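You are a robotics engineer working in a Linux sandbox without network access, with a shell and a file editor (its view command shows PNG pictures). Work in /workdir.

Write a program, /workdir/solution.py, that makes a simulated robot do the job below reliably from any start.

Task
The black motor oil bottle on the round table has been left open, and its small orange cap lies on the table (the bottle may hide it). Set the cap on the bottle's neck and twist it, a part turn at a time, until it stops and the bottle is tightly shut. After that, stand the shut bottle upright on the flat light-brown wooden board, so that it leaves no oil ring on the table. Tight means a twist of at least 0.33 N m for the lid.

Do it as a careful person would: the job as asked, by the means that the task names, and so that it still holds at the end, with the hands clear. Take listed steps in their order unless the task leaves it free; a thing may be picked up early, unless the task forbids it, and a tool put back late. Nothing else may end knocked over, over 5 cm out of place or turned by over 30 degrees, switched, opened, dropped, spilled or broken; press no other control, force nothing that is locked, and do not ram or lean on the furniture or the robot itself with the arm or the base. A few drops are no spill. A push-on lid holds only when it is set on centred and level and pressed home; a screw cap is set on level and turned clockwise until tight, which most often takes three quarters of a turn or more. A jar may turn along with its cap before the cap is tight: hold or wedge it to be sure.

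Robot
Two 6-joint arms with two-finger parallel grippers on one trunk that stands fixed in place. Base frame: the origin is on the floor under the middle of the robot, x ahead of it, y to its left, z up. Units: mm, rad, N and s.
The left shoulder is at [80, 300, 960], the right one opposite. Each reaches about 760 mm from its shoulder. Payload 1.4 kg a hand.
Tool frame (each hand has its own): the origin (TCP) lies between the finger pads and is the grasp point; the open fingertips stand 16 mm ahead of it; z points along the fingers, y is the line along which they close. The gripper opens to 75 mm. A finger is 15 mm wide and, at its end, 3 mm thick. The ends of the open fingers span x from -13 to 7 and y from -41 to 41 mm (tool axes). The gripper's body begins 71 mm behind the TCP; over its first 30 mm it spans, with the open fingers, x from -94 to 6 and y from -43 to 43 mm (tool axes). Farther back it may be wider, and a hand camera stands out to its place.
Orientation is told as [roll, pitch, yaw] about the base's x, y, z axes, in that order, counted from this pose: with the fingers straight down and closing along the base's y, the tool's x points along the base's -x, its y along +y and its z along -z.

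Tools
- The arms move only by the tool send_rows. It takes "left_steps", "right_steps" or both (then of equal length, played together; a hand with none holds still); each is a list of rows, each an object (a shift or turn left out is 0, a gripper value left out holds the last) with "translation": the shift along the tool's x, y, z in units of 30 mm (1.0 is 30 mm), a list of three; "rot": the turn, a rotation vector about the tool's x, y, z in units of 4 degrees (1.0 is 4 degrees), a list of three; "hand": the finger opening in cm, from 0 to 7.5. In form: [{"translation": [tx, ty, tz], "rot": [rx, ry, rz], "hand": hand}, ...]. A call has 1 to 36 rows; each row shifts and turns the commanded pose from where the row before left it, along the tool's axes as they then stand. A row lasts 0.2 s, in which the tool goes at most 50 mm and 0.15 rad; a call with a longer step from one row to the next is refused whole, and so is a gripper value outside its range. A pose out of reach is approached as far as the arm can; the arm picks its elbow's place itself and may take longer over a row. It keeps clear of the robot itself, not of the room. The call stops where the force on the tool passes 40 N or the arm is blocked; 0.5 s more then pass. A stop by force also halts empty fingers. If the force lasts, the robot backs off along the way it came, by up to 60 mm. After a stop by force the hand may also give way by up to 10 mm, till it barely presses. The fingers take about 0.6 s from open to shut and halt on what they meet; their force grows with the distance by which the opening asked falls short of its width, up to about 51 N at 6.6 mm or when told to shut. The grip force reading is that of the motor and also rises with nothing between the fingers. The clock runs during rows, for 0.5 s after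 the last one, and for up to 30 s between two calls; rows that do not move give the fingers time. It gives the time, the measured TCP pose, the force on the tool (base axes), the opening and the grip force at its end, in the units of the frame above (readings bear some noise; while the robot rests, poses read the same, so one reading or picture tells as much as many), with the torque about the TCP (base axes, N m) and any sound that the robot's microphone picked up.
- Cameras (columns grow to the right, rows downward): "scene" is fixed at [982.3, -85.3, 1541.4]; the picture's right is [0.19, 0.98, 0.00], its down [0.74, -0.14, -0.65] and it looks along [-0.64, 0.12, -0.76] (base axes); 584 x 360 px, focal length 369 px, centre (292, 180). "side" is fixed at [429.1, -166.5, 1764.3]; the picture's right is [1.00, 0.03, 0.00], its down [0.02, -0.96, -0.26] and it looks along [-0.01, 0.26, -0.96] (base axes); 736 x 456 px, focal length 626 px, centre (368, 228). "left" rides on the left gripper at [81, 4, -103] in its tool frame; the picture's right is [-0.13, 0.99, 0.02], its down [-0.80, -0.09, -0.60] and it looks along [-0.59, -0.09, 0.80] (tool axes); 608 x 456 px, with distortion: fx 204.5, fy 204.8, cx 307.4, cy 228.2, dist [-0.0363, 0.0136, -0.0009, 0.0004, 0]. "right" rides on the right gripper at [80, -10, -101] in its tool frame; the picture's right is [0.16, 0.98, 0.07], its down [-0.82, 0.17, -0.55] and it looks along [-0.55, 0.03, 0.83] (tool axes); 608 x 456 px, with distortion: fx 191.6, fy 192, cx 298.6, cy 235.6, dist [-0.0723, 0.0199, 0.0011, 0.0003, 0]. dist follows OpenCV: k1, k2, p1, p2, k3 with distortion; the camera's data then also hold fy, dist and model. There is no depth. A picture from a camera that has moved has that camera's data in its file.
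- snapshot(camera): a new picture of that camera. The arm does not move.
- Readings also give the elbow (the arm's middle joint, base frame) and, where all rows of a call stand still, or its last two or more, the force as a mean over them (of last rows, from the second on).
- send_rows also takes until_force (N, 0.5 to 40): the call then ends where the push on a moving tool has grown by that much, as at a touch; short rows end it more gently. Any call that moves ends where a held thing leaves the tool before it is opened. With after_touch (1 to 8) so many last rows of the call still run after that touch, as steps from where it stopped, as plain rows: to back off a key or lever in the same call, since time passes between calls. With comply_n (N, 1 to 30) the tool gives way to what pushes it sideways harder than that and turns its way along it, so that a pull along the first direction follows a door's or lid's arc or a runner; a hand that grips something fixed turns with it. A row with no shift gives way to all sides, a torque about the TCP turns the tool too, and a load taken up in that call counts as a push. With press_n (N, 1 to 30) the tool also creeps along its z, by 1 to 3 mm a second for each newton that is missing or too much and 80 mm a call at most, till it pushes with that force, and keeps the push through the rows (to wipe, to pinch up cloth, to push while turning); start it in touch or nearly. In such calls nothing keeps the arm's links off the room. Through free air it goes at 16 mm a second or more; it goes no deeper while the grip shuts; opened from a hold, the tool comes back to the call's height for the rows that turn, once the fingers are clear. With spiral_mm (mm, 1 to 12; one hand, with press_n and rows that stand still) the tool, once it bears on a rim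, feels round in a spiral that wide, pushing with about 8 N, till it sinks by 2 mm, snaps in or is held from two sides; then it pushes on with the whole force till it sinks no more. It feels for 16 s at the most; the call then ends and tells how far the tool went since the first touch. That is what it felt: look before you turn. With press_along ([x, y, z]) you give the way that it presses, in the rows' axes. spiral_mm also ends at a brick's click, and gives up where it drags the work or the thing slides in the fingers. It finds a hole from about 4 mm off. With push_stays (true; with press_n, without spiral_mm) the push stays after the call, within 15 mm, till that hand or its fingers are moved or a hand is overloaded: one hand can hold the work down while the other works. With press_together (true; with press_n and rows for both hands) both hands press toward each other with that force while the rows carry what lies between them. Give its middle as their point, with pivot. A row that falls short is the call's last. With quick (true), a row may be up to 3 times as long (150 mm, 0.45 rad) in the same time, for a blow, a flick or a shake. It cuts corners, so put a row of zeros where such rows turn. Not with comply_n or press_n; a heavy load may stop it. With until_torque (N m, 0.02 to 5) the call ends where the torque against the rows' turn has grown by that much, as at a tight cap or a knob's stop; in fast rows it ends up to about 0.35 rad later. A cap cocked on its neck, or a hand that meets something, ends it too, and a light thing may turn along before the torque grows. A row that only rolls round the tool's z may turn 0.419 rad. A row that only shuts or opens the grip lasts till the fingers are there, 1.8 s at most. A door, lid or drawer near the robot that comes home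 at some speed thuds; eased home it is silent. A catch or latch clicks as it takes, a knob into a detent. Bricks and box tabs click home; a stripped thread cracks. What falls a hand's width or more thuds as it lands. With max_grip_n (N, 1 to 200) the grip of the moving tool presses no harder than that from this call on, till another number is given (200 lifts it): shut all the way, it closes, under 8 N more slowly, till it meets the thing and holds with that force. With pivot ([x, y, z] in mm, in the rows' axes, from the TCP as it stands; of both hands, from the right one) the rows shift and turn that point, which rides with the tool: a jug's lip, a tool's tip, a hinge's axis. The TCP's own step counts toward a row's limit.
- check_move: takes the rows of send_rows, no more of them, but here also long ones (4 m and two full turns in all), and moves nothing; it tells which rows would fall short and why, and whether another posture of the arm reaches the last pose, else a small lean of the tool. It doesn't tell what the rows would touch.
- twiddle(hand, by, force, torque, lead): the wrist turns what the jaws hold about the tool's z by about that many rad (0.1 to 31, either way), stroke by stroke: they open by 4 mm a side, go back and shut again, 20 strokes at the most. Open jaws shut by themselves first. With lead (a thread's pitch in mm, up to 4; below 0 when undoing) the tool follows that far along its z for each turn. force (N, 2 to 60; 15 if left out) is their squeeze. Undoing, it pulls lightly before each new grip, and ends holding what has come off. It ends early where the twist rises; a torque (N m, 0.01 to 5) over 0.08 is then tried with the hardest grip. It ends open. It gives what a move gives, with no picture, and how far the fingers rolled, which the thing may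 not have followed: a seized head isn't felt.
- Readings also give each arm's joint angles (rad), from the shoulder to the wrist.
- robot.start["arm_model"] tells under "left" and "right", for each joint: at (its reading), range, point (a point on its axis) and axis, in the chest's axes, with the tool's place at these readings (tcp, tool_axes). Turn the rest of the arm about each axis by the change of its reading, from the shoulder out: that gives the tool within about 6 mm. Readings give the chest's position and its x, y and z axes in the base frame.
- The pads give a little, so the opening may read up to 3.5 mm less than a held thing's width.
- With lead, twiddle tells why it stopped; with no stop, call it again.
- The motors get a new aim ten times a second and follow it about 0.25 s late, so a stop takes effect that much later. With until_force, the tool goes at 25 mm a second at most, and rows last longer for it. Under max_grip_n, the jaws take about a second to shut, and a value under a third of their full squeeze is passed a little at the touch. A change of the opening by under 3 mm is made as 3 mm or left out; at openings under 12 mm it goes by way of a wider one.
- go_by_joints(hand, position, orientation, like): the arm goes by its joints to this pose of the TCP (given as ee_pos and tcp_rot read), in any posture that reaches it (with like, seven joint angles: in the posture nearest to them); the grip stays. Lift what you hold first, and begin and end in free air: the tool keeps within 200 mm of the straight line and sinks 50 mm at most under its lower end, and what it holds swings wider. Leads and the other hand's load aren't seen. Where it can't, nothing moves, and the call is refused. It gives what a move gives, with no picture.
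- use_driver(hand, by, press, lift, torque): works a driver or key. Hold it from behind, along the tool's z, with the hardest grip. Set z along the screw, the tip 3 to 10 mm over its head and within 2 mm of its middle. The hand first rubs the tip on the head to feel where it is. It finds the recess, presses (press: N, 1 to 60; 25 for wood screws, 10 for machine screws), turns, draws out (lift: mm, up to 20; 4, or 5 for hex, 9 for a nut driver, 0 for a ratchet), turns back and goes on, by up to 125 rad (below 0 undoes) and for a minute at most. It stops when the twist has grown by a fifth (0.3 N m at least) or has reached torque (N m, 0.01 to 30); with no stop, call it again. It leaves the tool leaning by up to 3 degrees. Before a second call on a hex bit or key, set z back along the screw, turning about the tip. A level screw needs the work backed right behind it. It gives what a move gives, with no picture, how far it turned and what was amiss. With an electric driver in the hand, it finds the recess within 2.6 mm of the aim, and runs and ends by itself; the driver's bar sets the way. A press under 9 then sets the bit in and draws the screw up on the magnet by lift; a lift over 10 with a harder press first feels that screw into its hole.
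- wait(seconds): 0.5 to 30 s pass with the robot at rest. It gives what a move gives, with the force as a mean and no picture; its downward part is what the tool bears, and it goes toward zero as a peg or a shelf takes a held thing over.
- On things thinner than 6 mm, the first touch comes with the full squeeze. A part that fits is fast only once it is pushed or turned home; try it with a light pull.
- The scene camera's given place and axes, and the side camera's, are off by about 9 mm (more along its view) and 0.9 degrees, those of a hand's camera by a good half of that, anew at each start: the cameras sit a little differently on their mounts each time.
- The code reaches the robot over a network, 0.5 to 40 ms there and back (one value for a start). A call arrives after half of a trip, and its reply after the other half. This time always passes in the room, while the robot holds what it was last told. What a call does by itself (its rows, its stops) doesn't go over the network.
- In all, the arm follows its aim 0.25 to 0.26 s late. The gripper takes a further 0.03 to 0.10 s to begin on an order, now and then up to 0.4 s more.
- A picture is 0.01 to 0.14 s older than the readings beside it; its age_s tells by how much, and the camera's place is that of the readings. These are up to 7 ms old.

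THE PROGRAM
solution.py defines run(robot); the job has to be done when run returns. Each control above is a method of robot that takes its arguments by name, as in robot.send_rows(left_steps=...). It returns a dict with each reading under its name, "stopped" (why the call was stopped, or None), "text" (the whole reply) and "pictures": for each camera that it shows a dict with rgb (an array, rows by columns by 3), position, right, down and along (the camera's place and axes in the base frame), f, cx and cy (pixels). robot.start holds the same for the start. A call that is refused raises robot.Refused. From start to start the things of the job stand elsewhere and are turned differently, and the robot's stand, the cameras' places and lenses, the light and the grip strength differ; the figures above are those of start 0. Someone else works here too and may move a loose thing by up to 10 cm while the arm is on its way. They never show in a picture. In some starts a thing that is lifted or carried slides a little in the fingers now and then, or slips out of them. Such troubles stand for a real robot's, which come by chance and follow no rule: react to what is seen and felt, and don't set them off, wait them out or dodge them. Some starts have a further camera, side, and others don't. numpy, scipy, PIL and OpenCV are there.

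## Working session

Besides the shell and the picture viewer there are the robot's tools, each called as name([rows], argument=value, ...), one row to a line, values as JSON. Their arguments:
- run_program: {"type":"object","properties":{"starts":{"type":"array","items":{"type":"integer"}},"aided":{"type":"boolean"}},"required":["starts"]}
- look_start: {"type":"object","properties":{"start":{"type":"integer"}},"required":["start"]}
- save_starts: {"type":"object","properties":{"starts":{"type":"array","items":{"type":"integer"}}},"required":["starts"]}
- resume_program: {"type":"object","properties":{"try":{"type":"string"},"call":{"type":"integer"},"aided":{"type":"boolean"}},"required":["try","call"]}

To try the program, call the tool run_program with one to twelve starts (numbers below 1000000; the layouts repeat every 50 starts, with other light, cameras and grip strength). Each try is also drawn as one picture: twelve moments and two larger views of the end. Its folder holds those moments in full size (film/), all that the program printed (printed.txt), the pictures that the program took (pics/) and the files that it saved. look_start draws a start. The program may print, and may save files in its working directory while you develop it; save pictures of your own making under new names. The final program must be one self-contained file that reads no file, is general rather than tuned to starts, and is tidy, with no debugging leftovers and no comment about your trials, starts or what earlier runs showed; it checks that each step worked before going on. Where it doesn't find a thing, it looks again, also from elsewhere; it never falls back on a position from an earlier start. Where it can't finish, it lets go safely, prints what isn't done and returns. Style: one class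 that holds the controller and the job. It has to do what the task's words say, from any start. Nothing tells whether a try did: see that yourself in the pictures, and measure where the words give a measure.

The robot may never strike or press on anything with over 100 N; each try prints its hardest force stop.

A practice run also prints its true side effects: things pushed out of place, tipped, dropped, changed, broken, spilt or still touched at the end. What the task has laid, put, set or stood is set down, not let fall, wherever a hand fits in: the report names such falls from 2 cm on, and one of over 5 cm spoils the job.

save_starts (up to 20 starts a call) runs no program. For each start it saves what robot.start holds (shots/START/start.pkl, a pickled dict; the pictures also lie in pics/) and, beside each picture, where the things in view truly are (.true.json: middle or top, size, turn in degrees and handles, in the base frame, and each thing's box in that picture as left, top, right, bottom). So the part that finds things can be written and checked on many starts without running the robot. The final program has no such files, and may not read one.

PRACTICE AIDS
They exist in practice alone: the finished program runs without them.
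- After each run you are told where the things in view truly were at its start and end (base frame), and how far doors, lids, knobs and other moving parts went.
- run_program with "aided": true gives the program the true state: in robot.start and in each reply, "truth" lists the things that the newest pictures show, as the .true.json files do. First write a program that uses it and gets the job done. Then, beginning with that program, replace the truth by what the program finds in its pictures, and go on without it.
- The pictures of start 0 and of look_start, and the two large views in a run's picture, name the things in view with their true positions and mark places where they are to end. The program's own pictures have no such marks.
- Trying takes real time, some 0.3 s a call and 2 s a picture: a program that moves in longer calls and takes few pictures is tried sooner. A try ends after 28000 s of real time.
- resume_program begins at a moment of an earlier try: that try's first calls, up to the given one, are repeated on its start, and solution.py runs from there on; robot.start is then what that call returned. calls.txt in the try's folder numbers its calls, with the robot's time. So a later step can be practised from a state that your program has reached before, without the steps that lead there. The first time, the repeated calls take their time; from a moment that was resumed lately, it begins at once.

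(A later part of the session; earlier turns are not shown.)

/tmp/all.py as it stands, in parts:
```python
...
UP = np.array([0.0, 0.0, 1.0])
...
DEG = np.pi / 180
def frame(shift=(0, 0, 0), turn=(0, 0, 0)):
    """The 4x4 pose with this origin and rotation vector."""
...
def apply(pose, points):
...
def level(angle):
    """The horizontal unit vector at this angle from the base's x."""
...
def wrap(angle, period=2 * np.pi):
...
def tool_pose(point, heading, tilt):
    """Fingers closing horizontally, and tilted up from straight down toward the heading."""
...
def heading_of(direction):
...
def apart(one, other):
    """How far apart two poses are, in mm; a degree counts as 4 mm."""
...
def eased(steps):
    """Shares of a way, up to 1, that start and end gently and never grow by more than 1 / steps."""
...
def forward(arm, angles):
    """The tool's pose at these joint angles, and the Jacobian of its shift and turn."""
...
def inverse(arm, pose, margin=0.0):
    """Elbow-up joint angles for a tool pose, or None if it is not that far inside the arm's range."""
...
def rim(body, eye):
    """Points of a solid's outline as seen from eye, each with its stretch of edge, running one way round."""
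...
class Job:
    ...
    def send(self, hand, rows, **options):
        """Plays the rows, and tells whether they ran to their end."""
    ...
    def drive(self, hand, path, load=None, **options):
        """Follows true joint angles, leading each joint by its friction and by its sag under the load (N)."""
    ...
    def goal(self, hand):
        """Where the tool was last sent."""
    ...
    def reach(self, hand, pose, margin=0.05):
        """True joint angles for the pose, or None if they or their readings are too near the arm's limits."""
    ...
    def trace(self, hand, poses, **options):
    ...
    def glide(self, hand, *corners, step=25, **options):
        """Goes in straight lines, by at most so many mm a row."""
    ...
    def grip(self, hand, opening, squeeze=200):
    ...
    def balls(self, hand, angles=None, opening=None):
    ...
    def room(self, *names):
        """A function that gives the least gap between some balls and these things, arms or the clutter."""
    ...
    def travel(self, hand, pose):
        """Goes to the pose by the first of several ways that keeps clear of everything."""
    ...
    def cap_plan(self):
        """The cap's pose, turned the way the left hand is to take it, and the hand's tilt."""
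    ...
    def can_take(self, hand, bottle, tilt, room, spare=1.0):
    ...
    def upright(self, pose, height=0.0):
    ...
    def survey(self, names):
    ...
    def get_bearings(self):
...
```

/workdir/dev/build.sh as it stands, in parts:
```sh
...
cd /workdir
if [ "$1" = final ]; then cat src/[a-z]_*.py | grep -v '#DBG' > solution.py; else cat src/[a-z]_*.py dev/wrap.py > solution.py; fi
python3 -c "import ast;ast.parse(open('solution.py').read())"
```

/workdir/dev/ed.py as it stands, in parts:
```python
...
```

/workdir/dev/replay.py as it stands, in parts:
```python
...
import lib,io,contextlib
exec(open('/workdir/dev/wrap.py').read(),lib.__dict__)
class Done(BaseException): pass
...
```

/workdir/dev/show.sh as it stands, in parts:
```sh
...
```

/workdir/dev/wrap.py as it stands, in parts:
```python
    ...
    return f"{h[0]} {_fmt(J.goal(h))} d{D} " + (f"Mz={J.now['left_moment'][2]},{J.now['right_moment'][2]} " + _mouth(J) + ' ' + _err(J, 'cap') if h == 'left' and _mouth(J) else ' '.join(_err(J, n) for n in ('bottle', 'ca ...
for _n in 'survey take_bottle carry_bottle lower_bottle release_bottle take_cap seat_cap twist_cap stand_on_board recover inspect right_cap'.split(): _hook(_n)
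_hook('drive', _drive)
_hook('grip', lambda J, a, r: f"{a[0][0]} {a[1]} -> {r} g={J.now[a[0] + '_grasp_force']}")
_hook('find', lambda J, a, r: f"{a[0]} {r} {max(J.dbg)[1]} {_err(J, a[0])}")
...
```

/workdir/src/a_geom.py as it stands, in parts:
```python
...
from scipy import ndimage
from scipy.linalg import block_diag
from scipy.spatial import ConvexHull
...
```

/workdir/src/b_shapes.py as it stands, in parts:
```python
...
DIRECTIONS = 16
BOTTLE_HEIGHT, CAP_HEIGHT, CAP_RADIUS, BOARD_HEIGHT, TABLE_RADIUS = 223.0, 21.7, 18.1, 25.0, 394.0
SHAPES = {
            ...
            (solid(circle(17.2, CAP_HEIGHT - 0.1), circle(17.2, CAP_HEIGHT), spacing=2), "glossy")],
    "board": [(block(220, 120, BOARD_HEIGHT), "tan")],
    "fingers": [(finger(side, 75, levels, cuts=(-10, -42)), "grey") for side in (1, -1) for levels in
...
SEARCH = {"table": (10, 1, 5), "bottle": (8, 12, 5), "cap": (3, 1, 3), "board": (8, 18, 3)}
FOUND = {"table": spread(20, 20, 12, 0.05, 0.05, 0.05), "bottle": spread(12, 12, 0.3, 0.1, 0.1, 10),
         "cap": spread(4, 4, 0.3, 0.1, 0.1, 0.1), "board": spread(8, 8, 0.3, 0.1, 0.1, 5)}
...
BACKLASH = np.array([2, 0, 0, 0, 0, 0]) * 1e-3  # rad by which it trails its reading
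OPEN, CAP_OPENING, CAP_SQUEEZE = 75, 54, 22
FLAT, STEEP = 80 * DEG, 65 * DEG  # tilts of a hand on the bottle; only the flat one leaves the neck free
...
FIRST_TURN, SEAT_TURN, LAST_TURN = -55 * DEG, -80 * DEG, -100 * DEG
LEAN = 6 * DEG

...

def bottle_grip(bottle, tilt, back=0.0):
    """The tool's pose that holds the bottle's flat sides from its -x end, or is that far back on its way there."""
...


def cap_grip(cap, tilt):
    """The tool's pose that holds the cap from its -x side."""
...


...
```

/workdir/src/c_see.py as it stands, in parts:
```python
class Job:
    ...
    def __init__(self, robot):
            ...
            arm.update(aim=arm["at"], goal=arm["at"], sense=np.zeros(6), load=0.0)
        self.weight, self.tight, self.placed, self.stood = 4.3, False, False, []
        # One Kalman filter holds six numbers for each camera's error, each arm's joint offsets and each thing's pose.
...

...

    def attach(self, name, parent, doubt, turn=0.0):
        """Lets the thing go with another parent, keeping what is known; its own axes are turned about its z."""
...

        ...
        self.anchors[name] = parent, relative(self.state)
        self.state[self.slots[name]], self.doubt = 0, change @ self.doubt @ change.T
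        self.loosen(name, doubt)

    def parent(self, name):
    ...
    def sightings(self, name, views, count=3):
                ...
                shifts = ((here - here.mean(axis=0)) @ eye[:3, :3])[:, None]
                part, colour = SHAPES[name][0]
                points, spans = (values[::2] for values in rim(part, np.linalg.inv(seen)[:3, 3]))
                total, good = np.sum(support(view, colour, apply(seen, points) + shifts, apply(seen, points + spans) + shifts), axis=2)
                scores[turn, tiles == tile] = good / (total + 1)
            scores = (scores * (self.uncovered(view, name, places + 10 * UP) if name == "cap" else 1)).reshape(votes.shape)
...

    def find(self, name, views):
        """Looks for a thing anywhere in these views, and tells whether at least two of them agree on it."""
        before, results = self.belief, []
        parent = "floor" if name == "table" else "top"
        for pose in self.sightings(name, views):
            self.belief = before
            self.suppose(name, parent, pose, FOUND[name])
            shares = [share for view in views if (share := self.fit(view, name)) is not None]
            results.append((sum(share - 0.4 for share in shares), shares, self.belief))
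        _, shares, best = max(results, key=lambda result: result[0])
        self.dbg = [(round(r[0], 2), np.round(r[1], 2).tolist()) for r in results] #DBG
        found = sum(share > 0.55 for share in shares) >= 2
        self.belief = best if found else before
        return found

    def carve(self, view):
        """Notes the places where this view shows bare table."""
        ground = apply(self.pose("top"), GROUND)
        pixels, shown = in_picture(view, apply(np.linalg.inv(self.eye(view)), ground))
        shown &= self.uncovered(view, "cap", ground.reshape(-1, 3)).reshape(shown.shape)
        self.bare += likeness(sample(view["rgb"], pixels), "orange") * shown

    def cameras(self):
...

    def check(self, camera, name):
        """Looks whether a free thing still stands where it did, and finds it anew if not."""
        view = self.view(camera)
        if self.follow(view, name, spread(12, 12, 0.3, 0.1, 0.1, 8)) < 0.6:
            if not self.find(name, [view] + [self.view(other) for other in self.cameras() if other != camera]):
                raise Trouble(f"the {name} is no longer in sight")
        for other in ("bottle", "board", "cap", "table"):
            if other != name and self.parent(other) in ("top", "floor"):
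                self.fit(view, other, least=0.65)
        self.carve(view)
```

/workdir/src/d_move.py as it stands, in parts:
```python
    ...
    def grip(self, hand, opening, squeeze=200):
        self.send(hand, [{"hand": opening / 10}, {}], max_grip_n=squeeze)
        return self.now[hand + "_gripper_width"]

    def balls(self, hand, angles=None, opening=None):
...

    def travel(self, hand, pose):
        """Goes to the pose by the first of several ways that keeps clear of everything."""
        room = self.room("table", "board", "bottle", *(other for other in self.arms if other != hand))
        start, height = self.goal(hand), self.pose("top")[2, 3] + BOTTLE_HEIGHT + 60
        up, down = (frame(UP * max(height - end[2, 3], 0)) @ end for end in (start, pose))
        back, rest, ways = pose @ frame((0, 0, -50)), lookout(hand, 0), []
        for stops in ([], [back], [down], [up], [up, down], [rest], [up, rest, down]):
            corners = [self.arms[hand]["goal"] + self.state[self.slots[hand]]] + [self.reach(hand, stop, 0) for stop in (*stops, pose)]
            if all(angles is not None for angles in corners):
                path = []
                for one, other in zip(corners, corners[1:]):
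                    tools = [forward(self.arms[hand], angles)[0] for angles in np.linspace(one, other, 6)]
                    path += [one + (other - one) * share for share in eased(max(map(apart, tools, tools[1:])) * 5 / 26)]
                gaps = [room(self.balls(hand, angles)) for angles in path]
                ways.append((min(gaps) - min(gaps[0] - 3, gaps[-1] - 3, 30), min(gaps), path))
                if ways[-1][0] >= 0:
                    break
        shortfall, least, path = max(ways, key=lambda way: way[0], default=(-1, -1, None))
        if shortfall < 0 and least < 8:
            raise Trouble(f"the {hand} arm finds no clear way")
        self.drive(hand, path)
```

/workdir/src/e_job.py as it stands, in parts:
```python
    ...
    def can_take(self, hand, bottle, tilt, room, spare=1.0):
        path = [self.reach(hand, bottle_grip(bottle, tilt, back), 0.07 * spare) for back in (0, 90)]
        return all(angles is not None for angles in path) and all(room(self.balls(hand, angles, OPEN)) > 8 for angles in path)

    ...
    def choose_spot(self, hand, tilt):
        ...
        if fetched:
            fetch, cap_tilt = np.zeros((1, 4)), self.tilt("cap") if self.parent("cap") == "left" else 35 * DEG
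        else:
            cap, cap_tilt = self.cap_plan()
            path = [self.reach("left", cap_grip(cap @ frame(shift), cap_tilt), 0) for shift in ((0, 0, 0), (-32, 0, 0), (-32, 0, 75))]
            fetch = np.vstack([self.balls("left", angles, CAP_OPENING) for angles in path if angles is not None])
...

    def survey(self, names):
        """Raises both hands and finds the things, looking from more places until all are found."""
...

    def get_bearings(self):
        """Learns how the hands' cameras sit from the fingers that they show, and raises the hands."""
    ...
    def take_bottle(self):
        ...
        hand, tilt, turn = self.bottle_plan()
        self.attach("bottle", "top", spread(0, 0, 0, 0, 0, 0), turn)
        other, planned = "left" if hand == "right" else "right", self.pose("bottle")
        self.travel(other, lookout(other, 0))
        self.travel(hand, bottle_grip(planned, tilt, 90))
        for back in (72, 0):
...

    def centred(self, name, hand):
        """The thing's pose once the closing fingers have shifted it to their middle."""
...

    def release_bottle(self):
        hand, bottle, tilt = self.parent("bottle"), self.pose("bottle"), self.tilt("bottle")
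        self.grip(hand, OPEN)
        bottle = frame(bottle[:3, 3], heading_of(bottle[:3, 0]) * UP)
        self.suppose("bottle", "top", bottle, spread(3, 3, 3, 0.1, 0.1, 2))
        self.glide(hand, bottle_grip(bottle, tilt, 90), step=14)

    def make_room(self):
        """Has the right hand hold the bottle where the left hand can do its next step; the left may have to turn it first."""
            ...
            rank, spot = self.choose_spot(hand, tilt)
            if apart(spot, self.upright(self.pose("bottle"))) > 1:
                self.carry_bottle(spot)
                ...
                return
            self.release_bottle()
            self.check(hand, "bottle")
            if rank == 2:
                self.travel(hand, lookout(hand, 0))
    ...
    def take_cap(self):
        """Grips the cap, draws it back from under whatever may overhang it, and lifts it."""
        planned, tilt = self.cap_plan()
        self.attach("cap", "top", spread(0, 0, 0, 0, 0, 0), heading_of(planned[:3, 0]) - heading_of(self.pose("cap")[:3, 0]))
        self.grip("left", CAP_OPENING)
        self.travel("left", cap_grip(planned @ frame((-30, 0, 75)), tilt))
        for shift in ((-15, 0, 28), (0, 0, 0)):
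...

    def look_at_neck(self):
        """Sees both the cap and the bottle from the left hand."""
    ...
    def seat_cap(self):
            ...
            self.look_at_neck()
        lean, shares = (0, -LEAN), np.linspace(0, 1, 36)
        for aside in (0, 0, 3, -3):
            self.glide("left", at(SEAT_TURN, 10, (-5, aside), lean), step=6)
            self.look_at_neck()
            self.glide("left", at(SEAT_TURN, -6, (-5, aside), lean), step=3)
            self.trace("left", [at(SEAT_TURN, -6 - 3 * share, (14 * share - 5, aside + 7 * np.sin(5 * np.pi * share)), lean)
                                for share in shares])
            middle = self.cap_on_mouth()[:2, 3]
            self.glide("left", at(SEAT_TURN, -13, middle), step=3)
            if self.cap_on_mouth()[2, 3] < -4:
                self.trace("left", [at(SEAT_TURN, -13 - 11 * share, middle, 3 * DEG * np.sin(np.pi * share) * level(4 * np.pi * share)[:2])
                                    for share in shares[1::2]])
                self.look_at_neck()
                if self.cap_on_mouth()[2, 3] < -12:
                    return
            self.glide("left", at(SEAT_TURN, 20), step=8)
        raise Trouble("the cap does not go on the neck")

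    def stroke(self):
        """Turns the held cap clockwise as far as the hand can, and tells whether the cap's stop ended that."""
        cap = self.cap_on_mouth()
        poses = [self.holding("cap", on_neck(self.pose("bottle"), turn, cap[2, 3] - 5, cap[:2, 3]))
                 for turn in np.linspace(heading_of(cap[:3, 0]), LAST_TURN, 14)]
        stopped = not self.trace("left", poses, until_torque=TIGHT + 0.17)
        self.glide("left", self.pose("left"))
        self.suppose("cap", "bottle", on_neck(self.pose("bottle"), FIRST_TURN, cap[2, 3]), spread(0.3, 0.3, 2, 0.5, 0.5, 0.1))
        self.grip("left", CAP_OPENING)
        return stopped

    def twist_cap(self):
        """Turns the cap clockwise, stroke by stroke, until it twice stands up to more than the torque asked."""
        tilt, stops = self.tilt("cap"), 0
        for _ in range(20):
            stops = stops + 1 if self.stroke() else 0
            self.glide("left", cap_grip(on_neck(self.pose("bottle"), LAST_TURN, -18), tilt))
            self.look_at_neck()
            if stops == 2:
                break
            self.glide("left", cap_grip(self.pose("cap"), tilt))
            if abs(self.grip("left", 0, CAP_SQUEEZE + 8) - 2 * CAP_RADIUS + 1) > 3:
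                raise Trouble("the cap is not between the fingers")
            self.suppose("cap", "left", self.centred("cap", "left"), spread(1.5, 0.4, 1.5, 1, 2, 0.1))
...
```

run_program(starts=[37], aided=true)

```text
start 37: the program ran to its end; ended at 110 s after 69 calls; force stops 0; side effects: table oil is still touched; table oil/cap is still touched; picture: runs/020_start37/film.png
truly, at the start (base frame, mm): motor oil bottle middle [443.0, 10.0, 839.0], turned 21.0 degrees; teak step middle [533.0, -95.0, 740.0], turned 44.0 degrees; rag bundle middle [636.0, 304.0, 811.0]; rag box middle [649.0, 257.0, 789.0], turned -86.0 degrees; trash bag roll middle [657.0, 210.0, 802.0], turned -86.0 degrees; lid middle [546.0, 78.0, 739.0], turned -42.0 degrees; service leaflet middle [736.0, -225.0, 728.0], its own corners [[662.0, -128.0, 728.0], [619.0, -261.0, 728.0], [809.0, -323.0, 728.0], [852.0, -190.0, 728.0]], 100% lying open; chuck key middle [703.0, -121.0, 736.0], turned 154.0 degrees; red caulk gun trigger middle [722.0, -85.0, 758.0], turned to -0.0 degrees (shut 0.0, open 24.0); red caulk gun rod middle [681.0, 26.0, 758.0], slid to -0.0 (shut 0.0, open 160.0)
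truly, at the end (base frame, mm): motor oil bottle middle [439.0, -16.0, 839.0], turned 31.0 degrees; teak step middle [533.0, -95.0, 740.0], turned 44.0 degrees; lid middle [439.0, -17.0, 956.0], turned -67.0 degrees; red caulk gun rod middle [680.0, 23.0, 758.0], slid to 0.0 (shut 0.0, open 160.0); chuck key middle [703.0, -121.0, 736.0], turned 154.0 degrees; red caulk gun trigger middle [722.0, -87.0, 758.0], turned to -0.0 degrees (shut 0.0, open 24.0); trash bag roll middle [657.0, 210.0, 802.0], turned -86.0 degrees; red caulk gun middle [801.0, -106.0, 758.0], turned -33.0 degrees; rag box middle [649.0, 257.0, 789.0], turned -86.0 degrees; rag bundle middle [636.0, 304.0, 811.0]; service leaflet middle [736.0, -225.0, 728.0], its own corners [[662.0, -128.0, 728.0], [619.0, -261.0, 728.0], [809.0, -323.0, 728.0], [852.0, -190.0, 728.0]], 100% lying open; silicone tube middle [884.0, -108.0, 757.0], turned 57.0 degrees
truly, parts that move: red caulk gun trigger turns from 0 (shut) to 24 (open) degrees: -0 at the start, -0 to -0 on the way, -0 at the end; red caulk gun rod slides from 0 (shut) to 160 (open) mm: -0 at the start, -0 to -0 on the way, 0 at the end
```

```bash
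cd /workdir; dev/show.sh 020_start37 seat_cap CRASH | grep -v 'le bottle' | sed 's/Mz=[^ ]* //; s/ e\[.*//; s/ d\[[^]]*\]//'
```

```text
seat_cap
 29 L mouth[0.8 0.7 23.3]ax[0.2 -0.2] cap@[437 -20 983]y-42t1
 30 le cap 0.92 cap@[437 -20 983]y-42t1
 31 L mouth[-0.4 1.2 25.5]ax[-0.2 -0.2] cap@[439 -15 987]y-88t1
 32 le cap 0.91 cap@[439 -15 987]y-88t1
 33 L mouth[-4.9 -0.1 7.4]ax[-5.8 -0.7] cap@[433 -18 968]y-67t6
 34 le cap 0.95 cap@[433 -18 968]y-67t6
C [[5.8 0.3 1.1]
 [0.3 5.6 -3. ]
 [1.1 -3. 5.6]]
 35 L mouth[-6.2 2.7 -1.4]ax[-5.7 -0.2] cap@[432 -18 960]y-67t5
 36 L mouth[-5.8 3.2 -1.1]ax[-5.7 0.2] cap@[432 -18 961]y-67t5
 cmd -4 5 seen mouth[-7.9 2.2 -0.5]ax[-5.7 0.3] [2.6, -4.3, 2.0]
 38 L mouth[-5.2 4.9 -1.1]ax[-5.6 0.8] cap@[432 -16 961]y-67t5
 cmd -3 10 seen mouth[-7.6 3.9 -0.7]ax[-5.6 0.9] [3.8, -5.7, 4.4]
 40 L mouth[-4.8 5.7 -1.3]ax[-5.3 -0.4] cap@[431 -15 961]y-67t4
 cmd -2 3 seen mouth[-5.6 5. -0.7]ax[-5.3 -0.4] [-3.9, 4.0, -0.7]
 42 L mouth[-4.5 3. -1.2]ax[-5.2 -0.8] cap@[434 -17 961]y-67t4
 cmd -1 -4 seen mouth[-4.3 2.6 -0.7]ax[-5.2 -1. ] [-5.2, 4.2, 0.4]
 44 L mouth[-2.8 -1.2 -1.4]ax[-5.1 -1.2] cap@[437 -20 961]y-67t4
 cmd 0 -10 seen mouth[-2.8 -1.6 -1. ]ax[-5.1 -1.3] [-5.4, 4.2, -0.4]
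 46 L mouth[-1.6 -2.1 -0.8]ax[-5.6 -0. ] cap@[438 -21 961]y-67t5
 cmd 1 -3 seen mouth[-4. -3.7 -0.8]ax[-5.6 -0.1] [2.9, -4.8, 4.9]
 48 L mouth[-1.5 -1.7 -0.4]ax[-5.7 0.8] cap@[438 -20 961]y-67t5
 cmd 2 4 seen mouth[-4. -3.1 -0.3]ax[-5.6 0.8] [3.5, -5.5, 3.3]
 50 L mouth[-0.1 3.9 -1.3]ax[-5.6 1.2] cap@[436 -14 960]y-68t5
 cmd 3 10 seen mouth[-2.8 2.2 -0.8]ax[-5.6 1.2] [3.4, -5.3, 2.0]
 52 L mouth[0.7 4.7 -1.6]ax[-5.1 -0. ] cap@[436 -14 961]y-67t4
 cmd 4 3 seen mouth[-1.3 3.3 -0.9]ax[-5. -0.2] [-7.0, 5.7, -1.5]
 54 L mouth[-0.3 3.9 -1.1]ax[-4.9 -1.2] cap@[436 -15 961]y-67t4
 cmd 5 -4 seen mouth[-1. 3.3 -0.6]ax[-4.9 -1.3] [-4.8, 4.7, -0.2]
 56 L mouth[0.6 0.5 -4.6]ax[-4.7 -1.5] cap@[439 -18 958]y-67t4
 cmd 6 -10 seen mouth[-0. 0.2 -4.1]ax[-4.7 -1.7] [-4.3, 4.1, -0.3]
 58 L mouth[0.7 0.7 -4.1]ax[-4.9 -0.9] cap@[439 -17 957]y-67t4
 cmd 7 -3 seen mouth[-2. -0.6 -3.9]ax[-4.9 -1.1] [4.0, -6.2, 3.6]
 60 L mouth[1. 0.9 -4.4]ax[-4.7 -0.1] cap@[439 -17 957]y-68t3
 cmd 8 4 seen mouth[-1.8 -0.7 -4.4]ax[-4.5 -0.2] [4.3, -6.2, 3.0]
 62 L mouth[1.1 2.4 -4.8]ax[-4.7 1. ] cap@[438 -16 957]y-68t4
 cmd 9 10 seen mouth[-1.9 0.7 -4.9]ax[-4.5 0.9] [7.0, -8.0, 2.0]
 64 L mouth[2.3 2.1 -5.2]ax[-4.5 0.2] cap@[438 -16 957]y-68t3
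 cmd 10 3 seen mouth[-0.3 0.6 -4.9]ax[-4.3 0.1] [-4.2, 3.8, -1.2]
 66 L mouth[2. 2. -5.8]ax[-4. -1.] cap@[438 -16 956]y-68t3
 cmd 11 -4 seen mouth[-0.2 0.7 -5.4]ax[-3.9 -1.2] [-5.8, 4.3, -1.0]
 68 L mouth[1.7 1.4 -5.8]ax[-3.7 -2.1] cap@[439 -17 956]y-67t3
 cmd 12 -10 seen mouth[-0.2 0.4 -5.7]ax[-3.6 -2.4] [-6.1, 4.6, -0.4]
CRASH Traceback (most recent call last):
 self.seat_cap()
 ~~~~~~~~~~~~~^^
 File "solution.py", line 1100, in seat_cap
 raise Trouble('end')
RuntimeError: end

END 110.0 bottle@[439 -16 839]y31t0
```

```bash
cd /workdir/dev; cat > /tmp/t.py <<'E'
import sys; sys.path.insert(0,'/workdir/dev')
from replay import *
out,F=replay('/workdir/runs/019_start0'); J=F.J; hand='left'; pose=lookout(hand,0)
start,height=J.goal(hand),J.pose("top")[2,3]+283
up,down=(frame(UP*max(height-e[2,3],0))@e for e in (start,pose))
q0=J.arms[hand]['goal']+J.state[J.slots[hand]]
np.set_printoptions(precision=2)
print(q0,J.arms[hand]['limits'].T,J.state[J.slots[hand]],J.reach(hand,up,0),inverse(J.arms[hand],up,-.5),J.reach(hand,pose,0))
for n in ('table','bottle','right'): print(n,[int(J.room(n)(J.balls(hand,a))) for a in np.linspace(q0,J.reach(hand,pose,0),15)])
E
python3 /tmp/t.py; cat t_plan.py
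```

```text
[1.09 1.02 0.96 1.28 2.8  1.7 ] [[-2.58 -1.54  0.03 -1.54  0.03 -2.06]
 [ 3.02  2.06  3.05  1.54  3.11  2.06]] [-0.   -0.   -0.01 -0.05 -0.01 -0.03] None None [ 0.01 -0.15  1.8   1.07  1.46 -0.23]
table [87, 108, 115, 119, 120, 120, 118, 141, 162, 179, 179, 179, 179, 176, 167]
bottle [35, 7, -6, 8, 19, 33, 51, 74, 98, 120, 144, 167, 179, 176, 167]
right [81, 92, 112, 119, 120, 120, 118, 141, 162, 179, 179, 179, 179, 176, 167]
from lib import *
def one(s):
    st=shot(s); th=truth(s); O=true_poses(th); J=Job(Stub(st)); t=time.time()
    for n in('table','bottle','board','cap'): J.suppose(n,'floor' if n=='table' else 'top',O[n],FOUND[n])
    g=apply(np.linalg.inv(O['box']),GROUND); sz=th['rag box']['size']; J.bare=1.0*((abs(g[...,0])>sz[0]/2)|(abs(g[...,1])>sz[1]/2))
    try:
        h,tl,tu=J.bottle_plan(); J.attach('bottle','top',np.zeros((6,6)),tu); b=J.pose('bottle'); f=lambda p:f"{p[:2,3].astype(int)}{heading_of(p[:3,0])/DEG:.0f}"
        r,spot=J.choose_spot(h,tl)
    except Trouble as e: return f'{s} {e}'
    return f"{s} {h[0]}{tl/DEG:.0f} {f(spot)} r{r}"
from multiprocessing import Pool
print(' | '.join(Pool(2).map(one,range(40))))
```

```bash
cd /workdir/dev; cat > t_grip.py <<'E'
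from lib import *
import lib
st=shot(0); J=Job(Stub(st)); J.suppose('table','floor',frame((780,100,728)),FOUND['table']); room=J.room('table')
P=np.array([truth(s)['motor oil bottle']['centre'][:2] for s in range(40)]); print(P.min(0),P.max(0))
T=np.array([true_poses(truth(s))['table'][:2,3] for s in range(40)]); print('edge dist',(394-np.linalg.norm(P-T,axis=1)).round().min())
def variant(b,u,t):
    lib.bottle_grip=lambda bottle,tilt,back=0.0: bottle@tool_pose((-6-b*back/90,0,130+u*back/90),0,tilt-t*DEG*back/90)
    out=[]
    for x in (380,410,440,480,540,600):
        c=np.zeros(3)
        for y in range(-100,221,40):
            for yaw in range(0,180,6):
                ok=lambda h,tl:any(J.can_take(h,frame((x,y,728),UP*(yaw+k)*DEG),tl,room) for k in(0,180))
                c+=[1,ok('right',FLAT),any(ok(h,tl) for h in('right','left') for tl in(FLAT,STEEP))]
        out.append(f'{x}:{c[1]/c[0]:.2f}/{c[2]/c[0]:.2f}')
    print(b,u,t,*out)
for v in((90,22,9),(70,50,9),(60,60,5),(60,60,12),(60,60,0),(70,40,4)): variant(*v)
E
python3 t_grip.py
```

```text
[409.  -8.] [553. 234.]
edge dist 49.0
90 22 9 380:0.39/0.57 410:0.50/0.75 440:0.73/1.00 480:0.72/1.00 540:0.68/1.00 600:0.59/0.96
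70 50 9 380:0.46/1.00 410:0.72/1.00 440:0.73/1.00 480:0.72/1.00 540:0.68/1.00 600:0.58/0.96
60 60 5 380:0.48/1.00 410:0.71/1.00 440:0.73/1.00 480:0.73/1.00 540:0.68/1.00 600:0.60/0.96
60 60 12 380:0.46/1.00 410:0.74/1.00 440:0.75/1.00 480:0.73/1.00 540:0.67/1.00 600:0.57/0.94
60 60 0 380:0.51/1.00 410:0.71/1.00 440:0.73/1.00 480:0.73/1.00 540:0.69/1.00 600:0.60/0.96
70 40 4 380:0.44/0.67 410:0.70/1.00 440:0.74/1.00 480:0.72/1.00 540:0.68/1.00 600:0.60/0.96
```

```bash
cd /workdir/dev; python3 - <<'E'
from ed import sub
sub('b',('def bottle_grip','def cap_grip'),'''def bottle_grip(bottle, tilt, away=0.0):
    """The tool's pose that holds the bottle's flat sides from its -x end, or has that share of its approach left."""
    return bottle @ tool_pose((-6 - 70 * away, 0, 130 + 50 * away), 0, tilt - 9 * DEG * away)


''','OPEN, CAP_OPENING, CAP_SQUEEZE = 75, 54, 22','OPEN, CAP_OPENING = 75, 54\nGRIPS = {"bottle": (62, 200), "cap": (35, 26)}  # the opening that it reads (mm), and the squeeze (N)')
sub('d',('    def travel',None),'''    def travel(self, hand, pose):
        """Goes to the pose by its joints, on the least bent of many curves that keeps clear of everything."""
        room = self.room("table", "board", "bottle", *(other for other in self.arms if other != hand))
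        arm, offsets, random = self.arms[hand], self.state[self.slots[hand]], np.random.default_rng(0)
        start, end = arm["goal"] + offsets, self.reach(hand, pose, 0)
        if end is None:
            raise Trouble(f"a place is out of the {hand} arm's reach")
        tightest = min(room(self.balls(hand, angles)) for angles in (start, end)) - 3
        for bend in np.linspace(0, 1, 400):
            knots = np.linspace(start, end, 4)
            knots[1:3] = np.clip(random.normal(knots[1:3], 0.8 * bend), *(arm["limits"].T + offsets))
            curve = BPoly(knots[:, None], [0, 1])
            tools = [forward(arm, angles)[0] for angles in curve(np.linspace(0, 1, 13))]
            path = curve(eased(max(map(apart, tools, tools[1:])) * 12 / 26))
            if all(room(self.balls(hand, angles)) > min(tightest, 35 - 22 * bend) for angles in path):
                return self.drive(hand, path)
        raise Trouble(f"the {hand} arm finds no clear way")

    def move_in(self, hand, pose, *way_out):
        """Goes the last stretch to a grip, and notes the way by which the hand is to leave it."""
        self.arms[hand]["way out"] = [np.linalg.inv(pose) @ stop for stop in way_out]
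        self.glide(hand, pose, step=8)

    def move_out(self, hand):
        self.glide(hand, *(self.goal(hand) @ stop for stop in self.arms[hand].pop("way out", [])), step=10)

    def clasp(self, hand, name):
        self.grip(hand, 0, GRIPS[name][1])
        if not self.feels(hand, name):
            raise Trouble(f"the {name} is not between the fingers")

    def feels(self, hand, name):
        return abs(self.now[hand + "_gripper_width"] - GRIPS[name][0]) < 4
''','''        self.send(hand, [{"hand": opening / 10}, {}], max_grip_n=squeeze)
        return self.now[hand + "_gripper_width"]
''','''        self.send(hand, [{"hand": opening / 10}, {}], max_grip_n=squeeze)
''')
sub('a','from scipy.linalg','from scipy.interpolate import BPoly\nfrom scipy.linalg')
sub('c',('    def find(','    def carve'),'''    def find(self, name, views):
        """Looks for a thing where it was and anywhere else in these views, and tells whether they agree on it."""
        def weigh(shares):
            shares = np.array([share for share in shares if share is not None])
            results.append((np.sum(shares - 0.5), np.sum(shares > SURE[name]) >= 2, self.belief))
            self.dbg.append((round(results[-1][0], 2), np.round(shares, 2).tolist())) #DBG

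        before, results = self.belief, []
        self.dbg = [] #DBG
        if name in self.anchors:
            self.loosen(name, FOUND[name])
            weigh(self.fit(view, name) for view in views)
            self.belief = before
        for pose in self.sightings(name, views):
            self.belief = before
            self.suppose(name, "floor" if name == "table" else "top", pose, FOUND[name])
            weigh(self.fit(view, name) for view in views)
        _, found, best = max(results, key=lambda result: result[0])
        self.belief = best if found else before
        return found

''','''                part, colour = SHAPES[name][0]
                points, spans = (values[::2] for values in rim(part, np.linalg.inv(seen)[:3, 3]))
                total, good = np.sum(support(view, colour, apply(seen, points) + shifts, apply(seen, points + spans) + shifts), axis=2)
''','''                pieces = [(*rim(part, np.linalg.inv(seen)[:3, 3]), colour) for part, colour in SHAPES[name][:1 + (name == "cap")]]
                total, good = sum(np.sum(support(view, colour, *(apply(seen, p[::2]) + shifts for p in (points, points + spans))), axis=2)
                                  for points, spans, colour in pieces)
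''')
sub('b','FOUND = {','SURE = {"table": 0.5, "bottle": 0.6, "cap": 0.7, "board": 0.6}\nFOUND = {')
sub('e','for back in (0, 90)]','for away in (0, 1)]','bottle_grip(bottle, tilt, back), 0.07','bottle_grip(bottle, tilt, away), 0.07',
('    def survey','    def get_bearings'),'''    def survey(self):
        """Raises the free hands and finds all that stands on the table, looking from more places until it is found."""
        views, names = [], [name for name in ("bottle", "table", "board", "cap") if self.parent(name) in (None, "top")]
        for number in (1, 2, 3):
            for hand in self.arms:
                if self.parent("bottle") != hand:
                    self.travel(hand, lookout(hand, number))
            views += [self.view(camera) for camera in self.cameras() if number == 1 or camera in self.arms]
            names = [name for name in names if not self.find(name, views)]
            if not names:
                break
        else:
            raise Trouble(f"the {names[0]} is nowhere in sight")
        self.stood += [(name, self.pose(name)) for name in ("bottle", "board")]
        for view in views:
            self.carve(view)

''',
('        self.travel(hand, bottle_grip(planned, tilt, 90))','    def centred'),'''        for away in (1, 0.7):
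            self.travel(hand, bottle_grip(self.pose("bottle"), tilt, away))
            self.check(hand, "bottle")
        self.move_in(hand, *(bottle_grip(self.pose("bottle"), tilt, away) for away in (0, 1)))
        self.clasp(hand, "bottle")
        self.suppose("bottle", hand, self.centred("bottle", hand), spread(2, 0.7, 1.5, 1, 1, 1))

''','''        other, planned = "left" if hand == "right" else "right", self.pose("bottle")''','''        other = "left" if hand == "right" else "right"''',
('    def release_bottle','    def make_room'),'''    def release_bottle(self):
        hand, bottle = self.parent("bottle"), self.pose("bottle")
        self.suppose("bottle", "top", frame(bottle[:3, 3], heading_of(bottle[:3, 0]) * UP), spread(3, 3, 3, 0.1, 0.1, 2))
        self.grip(hand, OPEN)
        self.move_out(hand)
        self.check(hand, "bottle")

''','''            self.release_bottle()
            self.check(hand, "bottle")
''','''            self.release_bottle()
''','''if apart(spot, self.upright(self.pose("bottle"))) > 1:''','''if apart(spot, self.upright(self.pose("bottle"))) > 1 or self.arms[hand]["load"]:''',
('        self.travel("left", cap_grip(planned @','    def look_at_neck'),'''        for shift in ((-30, 0, 75), (-15, 0, 28)):
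            self.travel("left", cap_grip(self.pose("cap") @ frame(shift), tilt))
            self.check("left", "cap")
        self.move_in("left", *(cap_grip(self.pose("cap") @ frame(shift), tilt) for shift in CAP_WAY_OUT))
        self.clasp("left", "cap")
        self.suppose("cap", "left", self.centred("cap", "left"), spread(1.5, 0.4, 1.5, 1, 2, 0.1))
        self.move_out("left")

''','for shift in ((0, 0, 0), (-32, 0, 0), (-32, 0, 75))]','for shift in CAP_WAY_OUT]',
('        lean, shares = (0, -LEAN)',None),'''        for aside in (0, 0, 3, -3):
            self.glide("left", at(SEAT_TURN, 10, (-5, aside), LEAN), step=6)
            self.look_at_neck()
            self.arms["left"]["way out"] = [np.linalg.inv(at(SEAT_TURN, 0)) @ at(SEAT_TURN, 55)]
            self.glide("left", at(SEAT_TURN, -2, (-4, aside - 2), LEAN), step=3, load=-1.0)
            on_rim = self.cap_on_mouth()[2, 3]
            for push, sweep in ((2, 7), (6, -10), (7, 11), (8, -13), (9, 14), (10, -16)):
                self.glide("left", at(SEAT_TURN, -2, (push, aside + sweep), LEAN), step=4)
                if self.cap_on_mouth()[2, 3] < on_rim - 1.8:
                    break
            middle = self.cap_on_mouth()[:2, 3]
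            self.glide("left", at(SEAT_TURN, -6, middle), step=3, load=-1.5)
            if self.cap_on_mouth()[2, 3] < -4:
                self.trace("left", [at(SEAT_TURN, -6 - 10 * share, middle, 3 * DEG * np.sin(np.pi * share) * level(4 * np.pi * share)[:2])
                                    for share in np.linspace(0, 1, 18)], load=-2.5)
                self.look_at_neck()
                if self.cap_on_mouth()[2, 3] < -12:
                    return self.stroke()
            self.glide("left", at(SEAT_TURN, 20), step=8, load=0)
        raise Trouble("the cap does not go on the neck")

    def stroke(self):
        """Turns the gripped cap clockwise as far as the hand can, lets go, and tells whether the cap stood firm."""
        mouth = on_neck(self.pose("bottle"), 0, 0)
        tool = np.linalg.inv(mouth) @ self.pose("left")
        turns = np.linspace(0, LAST_TURN - heading_of(tool[:3, 2]), 15)[1:]
        self.trace("left", [mouth @ tool] * 2, load=-1.5)
        firm = not self.trace("left", [mouth @ frame(turn=turn * UP) @ tool for turn in turns], until_torque=FIRM)
        firm = firm or min(self.now["left_moment"][2], -self.now["right_moment"][2]) > FIRM
        self.trace("left", [self.pose("left")] * 2, load=0)
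        self.suppose("cap", "bottle", on_neck(self.pose("bottle"), FIRST_TURN, SEATED), spread(0.3, 0.3, 2, 0.5, 0.5, 0.1))
        self.grip("left", CAP_OPENING)
        self.glide("left", mouth @ frame(turn=turns[-1] * UP) @ tool)
        self.look_at_neck()
        if self.cap_on_mouth()[2, 3] > -12:
            raise Trouble("the cap does not sit on the neck")
        return firm

    def twist_cap(self):
        """Turns the cap stroke by stroke, until twice in a row it stands up to well over the torque asked."""
        if "way out" not in self.arms["left"]:
            self.grip("left", CAP_OPENING)
            self.travel("left", cap_grip(on_neck(self.pose("bottle"), SEAT_TURN, SEATED + 35), self.cap_tilt))
            self.look_at_neck()
        stops = 0
        for _ in range(20):
            self.move_in("left", *(cap_grip(on_neck(self.pose("bottle"), FIRST_TURN, SEATED + up), self.cap_tilt) for up in (0, 55)))
            self.clasp("left", "cap")
            stops = stops + 1 if self.stroke() else 0
            if stops == 2:
                self.tight = True
                return self.move_out("left")
        raise Trouble("the cap does not come tight")

    def board_margin(self, bottle):
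        """How far inside the board's edges the foot of a bottle at this pose lies."""
        foot = apply(np.linalg.inv(self.pose("board")) @ bottle, bottle_section(1, 0))
        return np.min(np.array([BOARD_LENGTH, BOARD_WIDTH]) / 2 - np.abs(foot[:, :2]))

    def board_spot(self):
        """The place well inside the board's edges that the hand with the bottle reaches most easily."""
        hand, room, tilt, here = self.parent("bottle"), self.room("board"), self.tilt("bottle"), self.pose("bottle")
        spots = [self.pose("board") @ frame((along, 0, BOARD_HEIGHT), turn * DEG * UP)
                 for along in (0, -20, 20, -40, 40) for turn in range(0, 360, 10)]
        spots.sort(key=lambda spot: apart(spot, here) / 20 - self.board_margin(spot) + np.linalg.norm((spot - self.pose("board"))[:2, 3]) / 10)
        for spot in spots:
            if self.board_margin(spot) > 5 and self.can_take(hand, spot, tilt, room):
                return spot
        raise Trouble("the board is out of reach")

    def stand_on_board(self):
        """Carries the bottle over the board, watched by the free hand, sets it down and checks how it stands."""
        if self.parent("bottle") == "top":
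            self.take_bottle()
        other = OTHER[self.parent("bottle")]
        self.travel(other, lookout(other, 1))
        self.check(other, "board")
        self.carry_bottle(self.board_spot())
        self.check(other, "board")
        self.lower_bottle(self.board_spot())
        self.release_bottle()
        self.survey()

    def on_board(self):
        if self.parent("bottle") != "top" or self.parent("board") != "top":
            return False
        bottle = self.pose("bottle")
        return self.board_margin(bottle) > 0 and abs(bottle[2, 3] - self.pose("top")[2, 3] - BOARD_HEIGHT) < 10

    def free_hands(self):
        """Notes what has left the fingers, opens the empty hands, and draws them and a held cap clear."""
        self.now = self.robot.wait(seconds=1.5)
        for name in GRIPS:
            if self.parent(name) in self.arms and not self.feels(self.parent(name), name):
                self.suppose(name, "top", self.upright(self.pose(name)), FOUND[name])
        for hand in self.arms:
            if hand not in map(self.parent, GRIPS):
                self.grip(hand, OPEN)
            if hand != self.parent("bottle"):
                self.glide(hand, self.goal(hand), load=0)
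                self.move_out(hand)

    def advance(self):
        """Does the steps that are still open."""
        self.survey()
        if self.parent("cap") == "top":
            self.make_room()
            self.take_cap()
        if not self.tight:
            self.make_room()
            if self.parent("cap") == "left":
                self.seat_cap()
            self.twist_cap()
        if not self.on_board():
            self.stand_on_board()

    def work(self):
        self.get_bearings()
        for attempt in range(ATTEMPTS):
            try:
                if attempt:
                    self.free_hands()
                self.advance()
                if self.on_board():
                    return print("The bottle is tightly shut and stands on the board.")
            except (Trouble, self.robot.Refused) as trouble:
                print(f"Looking again, as {trouble}.")
        print("Not done")


def run(robot):
    Job(robot).work()
''','''        planned, tilt = self.cap_plan()
''','''        planned, tilt = self.cap_plan()
        self.cap_tilt = tilt
''','''self.tilt("cap") if self.parent("cap") == "left" else 35 * DEG''','self.cap_tilt','''        other = "left" if hand == "right" else "right"
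        self.travel(other, lookout(other, 0))''','''        self.travel(OTHER[hand], lookout(OTHER[hand], 0))''')
sub('c','self.weight, self.tight, self.placed, self.stood = 4.3, False, False, []','self.weight, self.cap_tilt, self.tight, self.stood = 5.0, 35 * DEG, False, []',
('    def check(',None),'''    def check(self, camera, name):
        """Looks whether a free thing still stands where it did; where this camera doubts it, the others look too."""
        view, expected = self.view(camera), self.pose(name)
        if self.follow(view, name, spread(12, 12, 0.3, 0.1, 0.1, 0.1 if name == "cap" else 8)) < SURE[name]:
            if not self.find(name, [view] + [self.view(other) for other in self.cameras() if other != camera]):
                raise Trouble(f"the {name} is no longer in sight")
        change = np.linalg.inv(expected) @ self.pose(name)
        turn = heading_of(change[:3, 0])
        real_turn = 0 if name == "cap" else wrap(turn, np.pi)
        self.attach(name, "top", real_turn - turn)
        if np.linalg.norm(change[:3, 3]) > 20 or abs(real_turn) > 8 * DEG:
            raise Trouble(f"the {name} has moved")
        for other in ("bottle", "board", "cap", "table"):
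            if other != name and self.parent(other) in ("top", "floor"):
                self.fit(view, other, least=0.7)
        self.carve(view)
''','def attach(self, name, parent, doubt, turn=0.0):','def attach(self, name, parent, turn):','''change @ self.doubt @ change.T
        self.loosen(name, doubt)
''','''change @ self.doubt @ change.T
''')
sub('e','"top", spread(0, 0, 0, 0, 0, 0), turn)','"top", turn)','"top", spread(0, 0, 0, 0, 0, 0), heading_of','"top", heading_of')
sub('b','LEAN = 6 * DEG','LEAN = (0, -6 * DEG)\nSEATED = -18\nFIRM = 0.5\nATTEMPTS = 3\nOTHER = {"left": "right", "right": "left"}\nCAP_WAY_OUT = [(0, 0, 0), (-32, 0, 3), (-32, 0, 70)]',
'BOTTLE_HEIGHT, CAP_HEIGHT, CAP_RADIUS, BOARD_HEIGHT, TABLE_RADIUS = 223.0, 21.7, 18.1, 25.0, 394.0','BOTTLE_HEIGHT, CAP_HEIGHT, CAP_RADIUS, TABLE_RADIUS = 223.0, 21.7, 18.1, 394.0\nBOARD_LENGTH, BOARD_WIDTH, BOARD_HEIGHT = 220.0, 120.0, 25.0','block(220, 120,','block(BOARD_LENGTH, BOARD_WIDTH,')
sub('dev/wrap.py','''-> {r} g=''','''-> {J.now[a[0] + '_gripper_width']} g=''','recover inspect','free_hands inspect')
E
./build.sh; cat t_find.py; time python3 t_find.py 2>&1 | tail -30
```

```text
from lib import *
CAMS=os.environ.get('CAMS','side,scene,left,right').split(',')
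def one(s):
    st=shot(s); O=true_poses(truth(s)); J=Job(Stub(st)); V=[J.view(c,st['pictures'][c]) for c in CAMS]
    out=[f'{s}']; bad=False
    J.suppose('table','floor',frame((780,100,728)),spread(100,100,12,.05,.05,.05))
    f=[J.fit(v,'fingers') for v in V[-2:]]; out.append(f'f {min(f):.2f}'); e0=np.zeros(3); S=[min(f)]
    for n in('bottle','table','board','cap'):
        ok=J.find(n,V)
        if ok:
            P=J.pose(n); d=P[:3,3]-O[n][:3,3]-e0; a=wrap(rotvec(P)[2]-rotvec(O[n])[2],np.pi)/DEG*(n in('bottle','board')); e=f"{d.round().astype(int)} {a:.0f}"
            if n=='bottle': e0=d
        b=not ok or np.linalg.norm(d)>dict(bottle=25,table=25).get(n,8) or abs(a)>4; bad|=b; S.append(max(J.dbg)[0])
        if b: out.append(f"{n} {e if ok else 'NONE'} {max(J.dbg)[1]}")
    for v in V: J.carve(v)
    return ' '.join(out),[overlay(J,v) for v in V] if bad else [],bad,e0,S,J.bare
if __name__=='__main__':
    from multiprocessing import Pool
    R=Pool(2).map(one,[int(a) for a in sys.argv[1:]] or SHOTS)
    for r in R:
        if r[2]: print(r[0])
    e=np.array([r[3] for r in R]); print('bottle err',np.median(e,0),e.std(0)); print(np.percentile([r[4] for r in R],[0,10,50],axis=0).round(2).tolist())
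    ims=sum([r[1] for r in R],[])[:3*len(CAMS)]
    if ims: montage(ims,len(CAMS),(480,360))
    montage([np.uint8(np.clip(r[5][::-1,::-1]*200,0,255)) for r in R[:24]],6,(234,159),'/workdir/dev/m1.png')
2 f 0.87 board [ 2 -5  6] 0 [0.94, 0.72, 0.82, 0.97]
9 f 0.95 cap NONE [0.74, 0.55]
10 f 0.92 board [-8 -2  0] -1 [0.98, 0.79, 0.87, 0.95] cap [-8 -3  1] 0 [0.93, 0.82]
16 f 0.90 board [ 5  7 -1] 0 [0.84, 0.81, 0.98] cap [ 4  8 -1] 0 [0.91, 0.84, 0.91, 0.6]
22 f 0.93 board [19 -1  5] 1 [0.83, 0.87, 0.88, 0.95] cap [16 -1  5] 0 [0.83, 0.79, 0.98]
25 f 0.92 board [3 0 8] 1 [0.97, 0.78, 0.94, 0.83]
35 f 0.95 board [7 0 5] 1 [0.81, 0.9, 0.77, 0.85]
3102 f 0.94 board [5 0 7] 1 [0.7, 0.95, 0.92, 0.94]
9408 f 0.93 board [10  2  0] 1 [0.95, 0.95, 0.97, 0.99]
120010 f 0.93 cap NONE [0.78]
340012 f 0.92 board [ 7 -1  6] -0 [0.96, 0.94, 0.89, 0.72] cap [7 1 6] 0 [0.92, 0.88, 0.87]
670015 f 0.98 board [115 352   4] 50 [0.43, 0.66, 0.81, 0.46]
890017 f 0.84 cap [ 4 -3  6] 0 [0.86, 0.81, 0.88]
bottle err [ 0.8  0.9 -3.5] [5.7 3.9 3.9]
[[0.84, 0.36, 0.2, 0.37, 0.28], [0.88, 0.94, 0.4, 1.12, 0.86], [0.93, 1.35, 0.84, 1.51, 1.14]]
real	4m8.038s
user	7m38.657s
sys	0m3.909s
```

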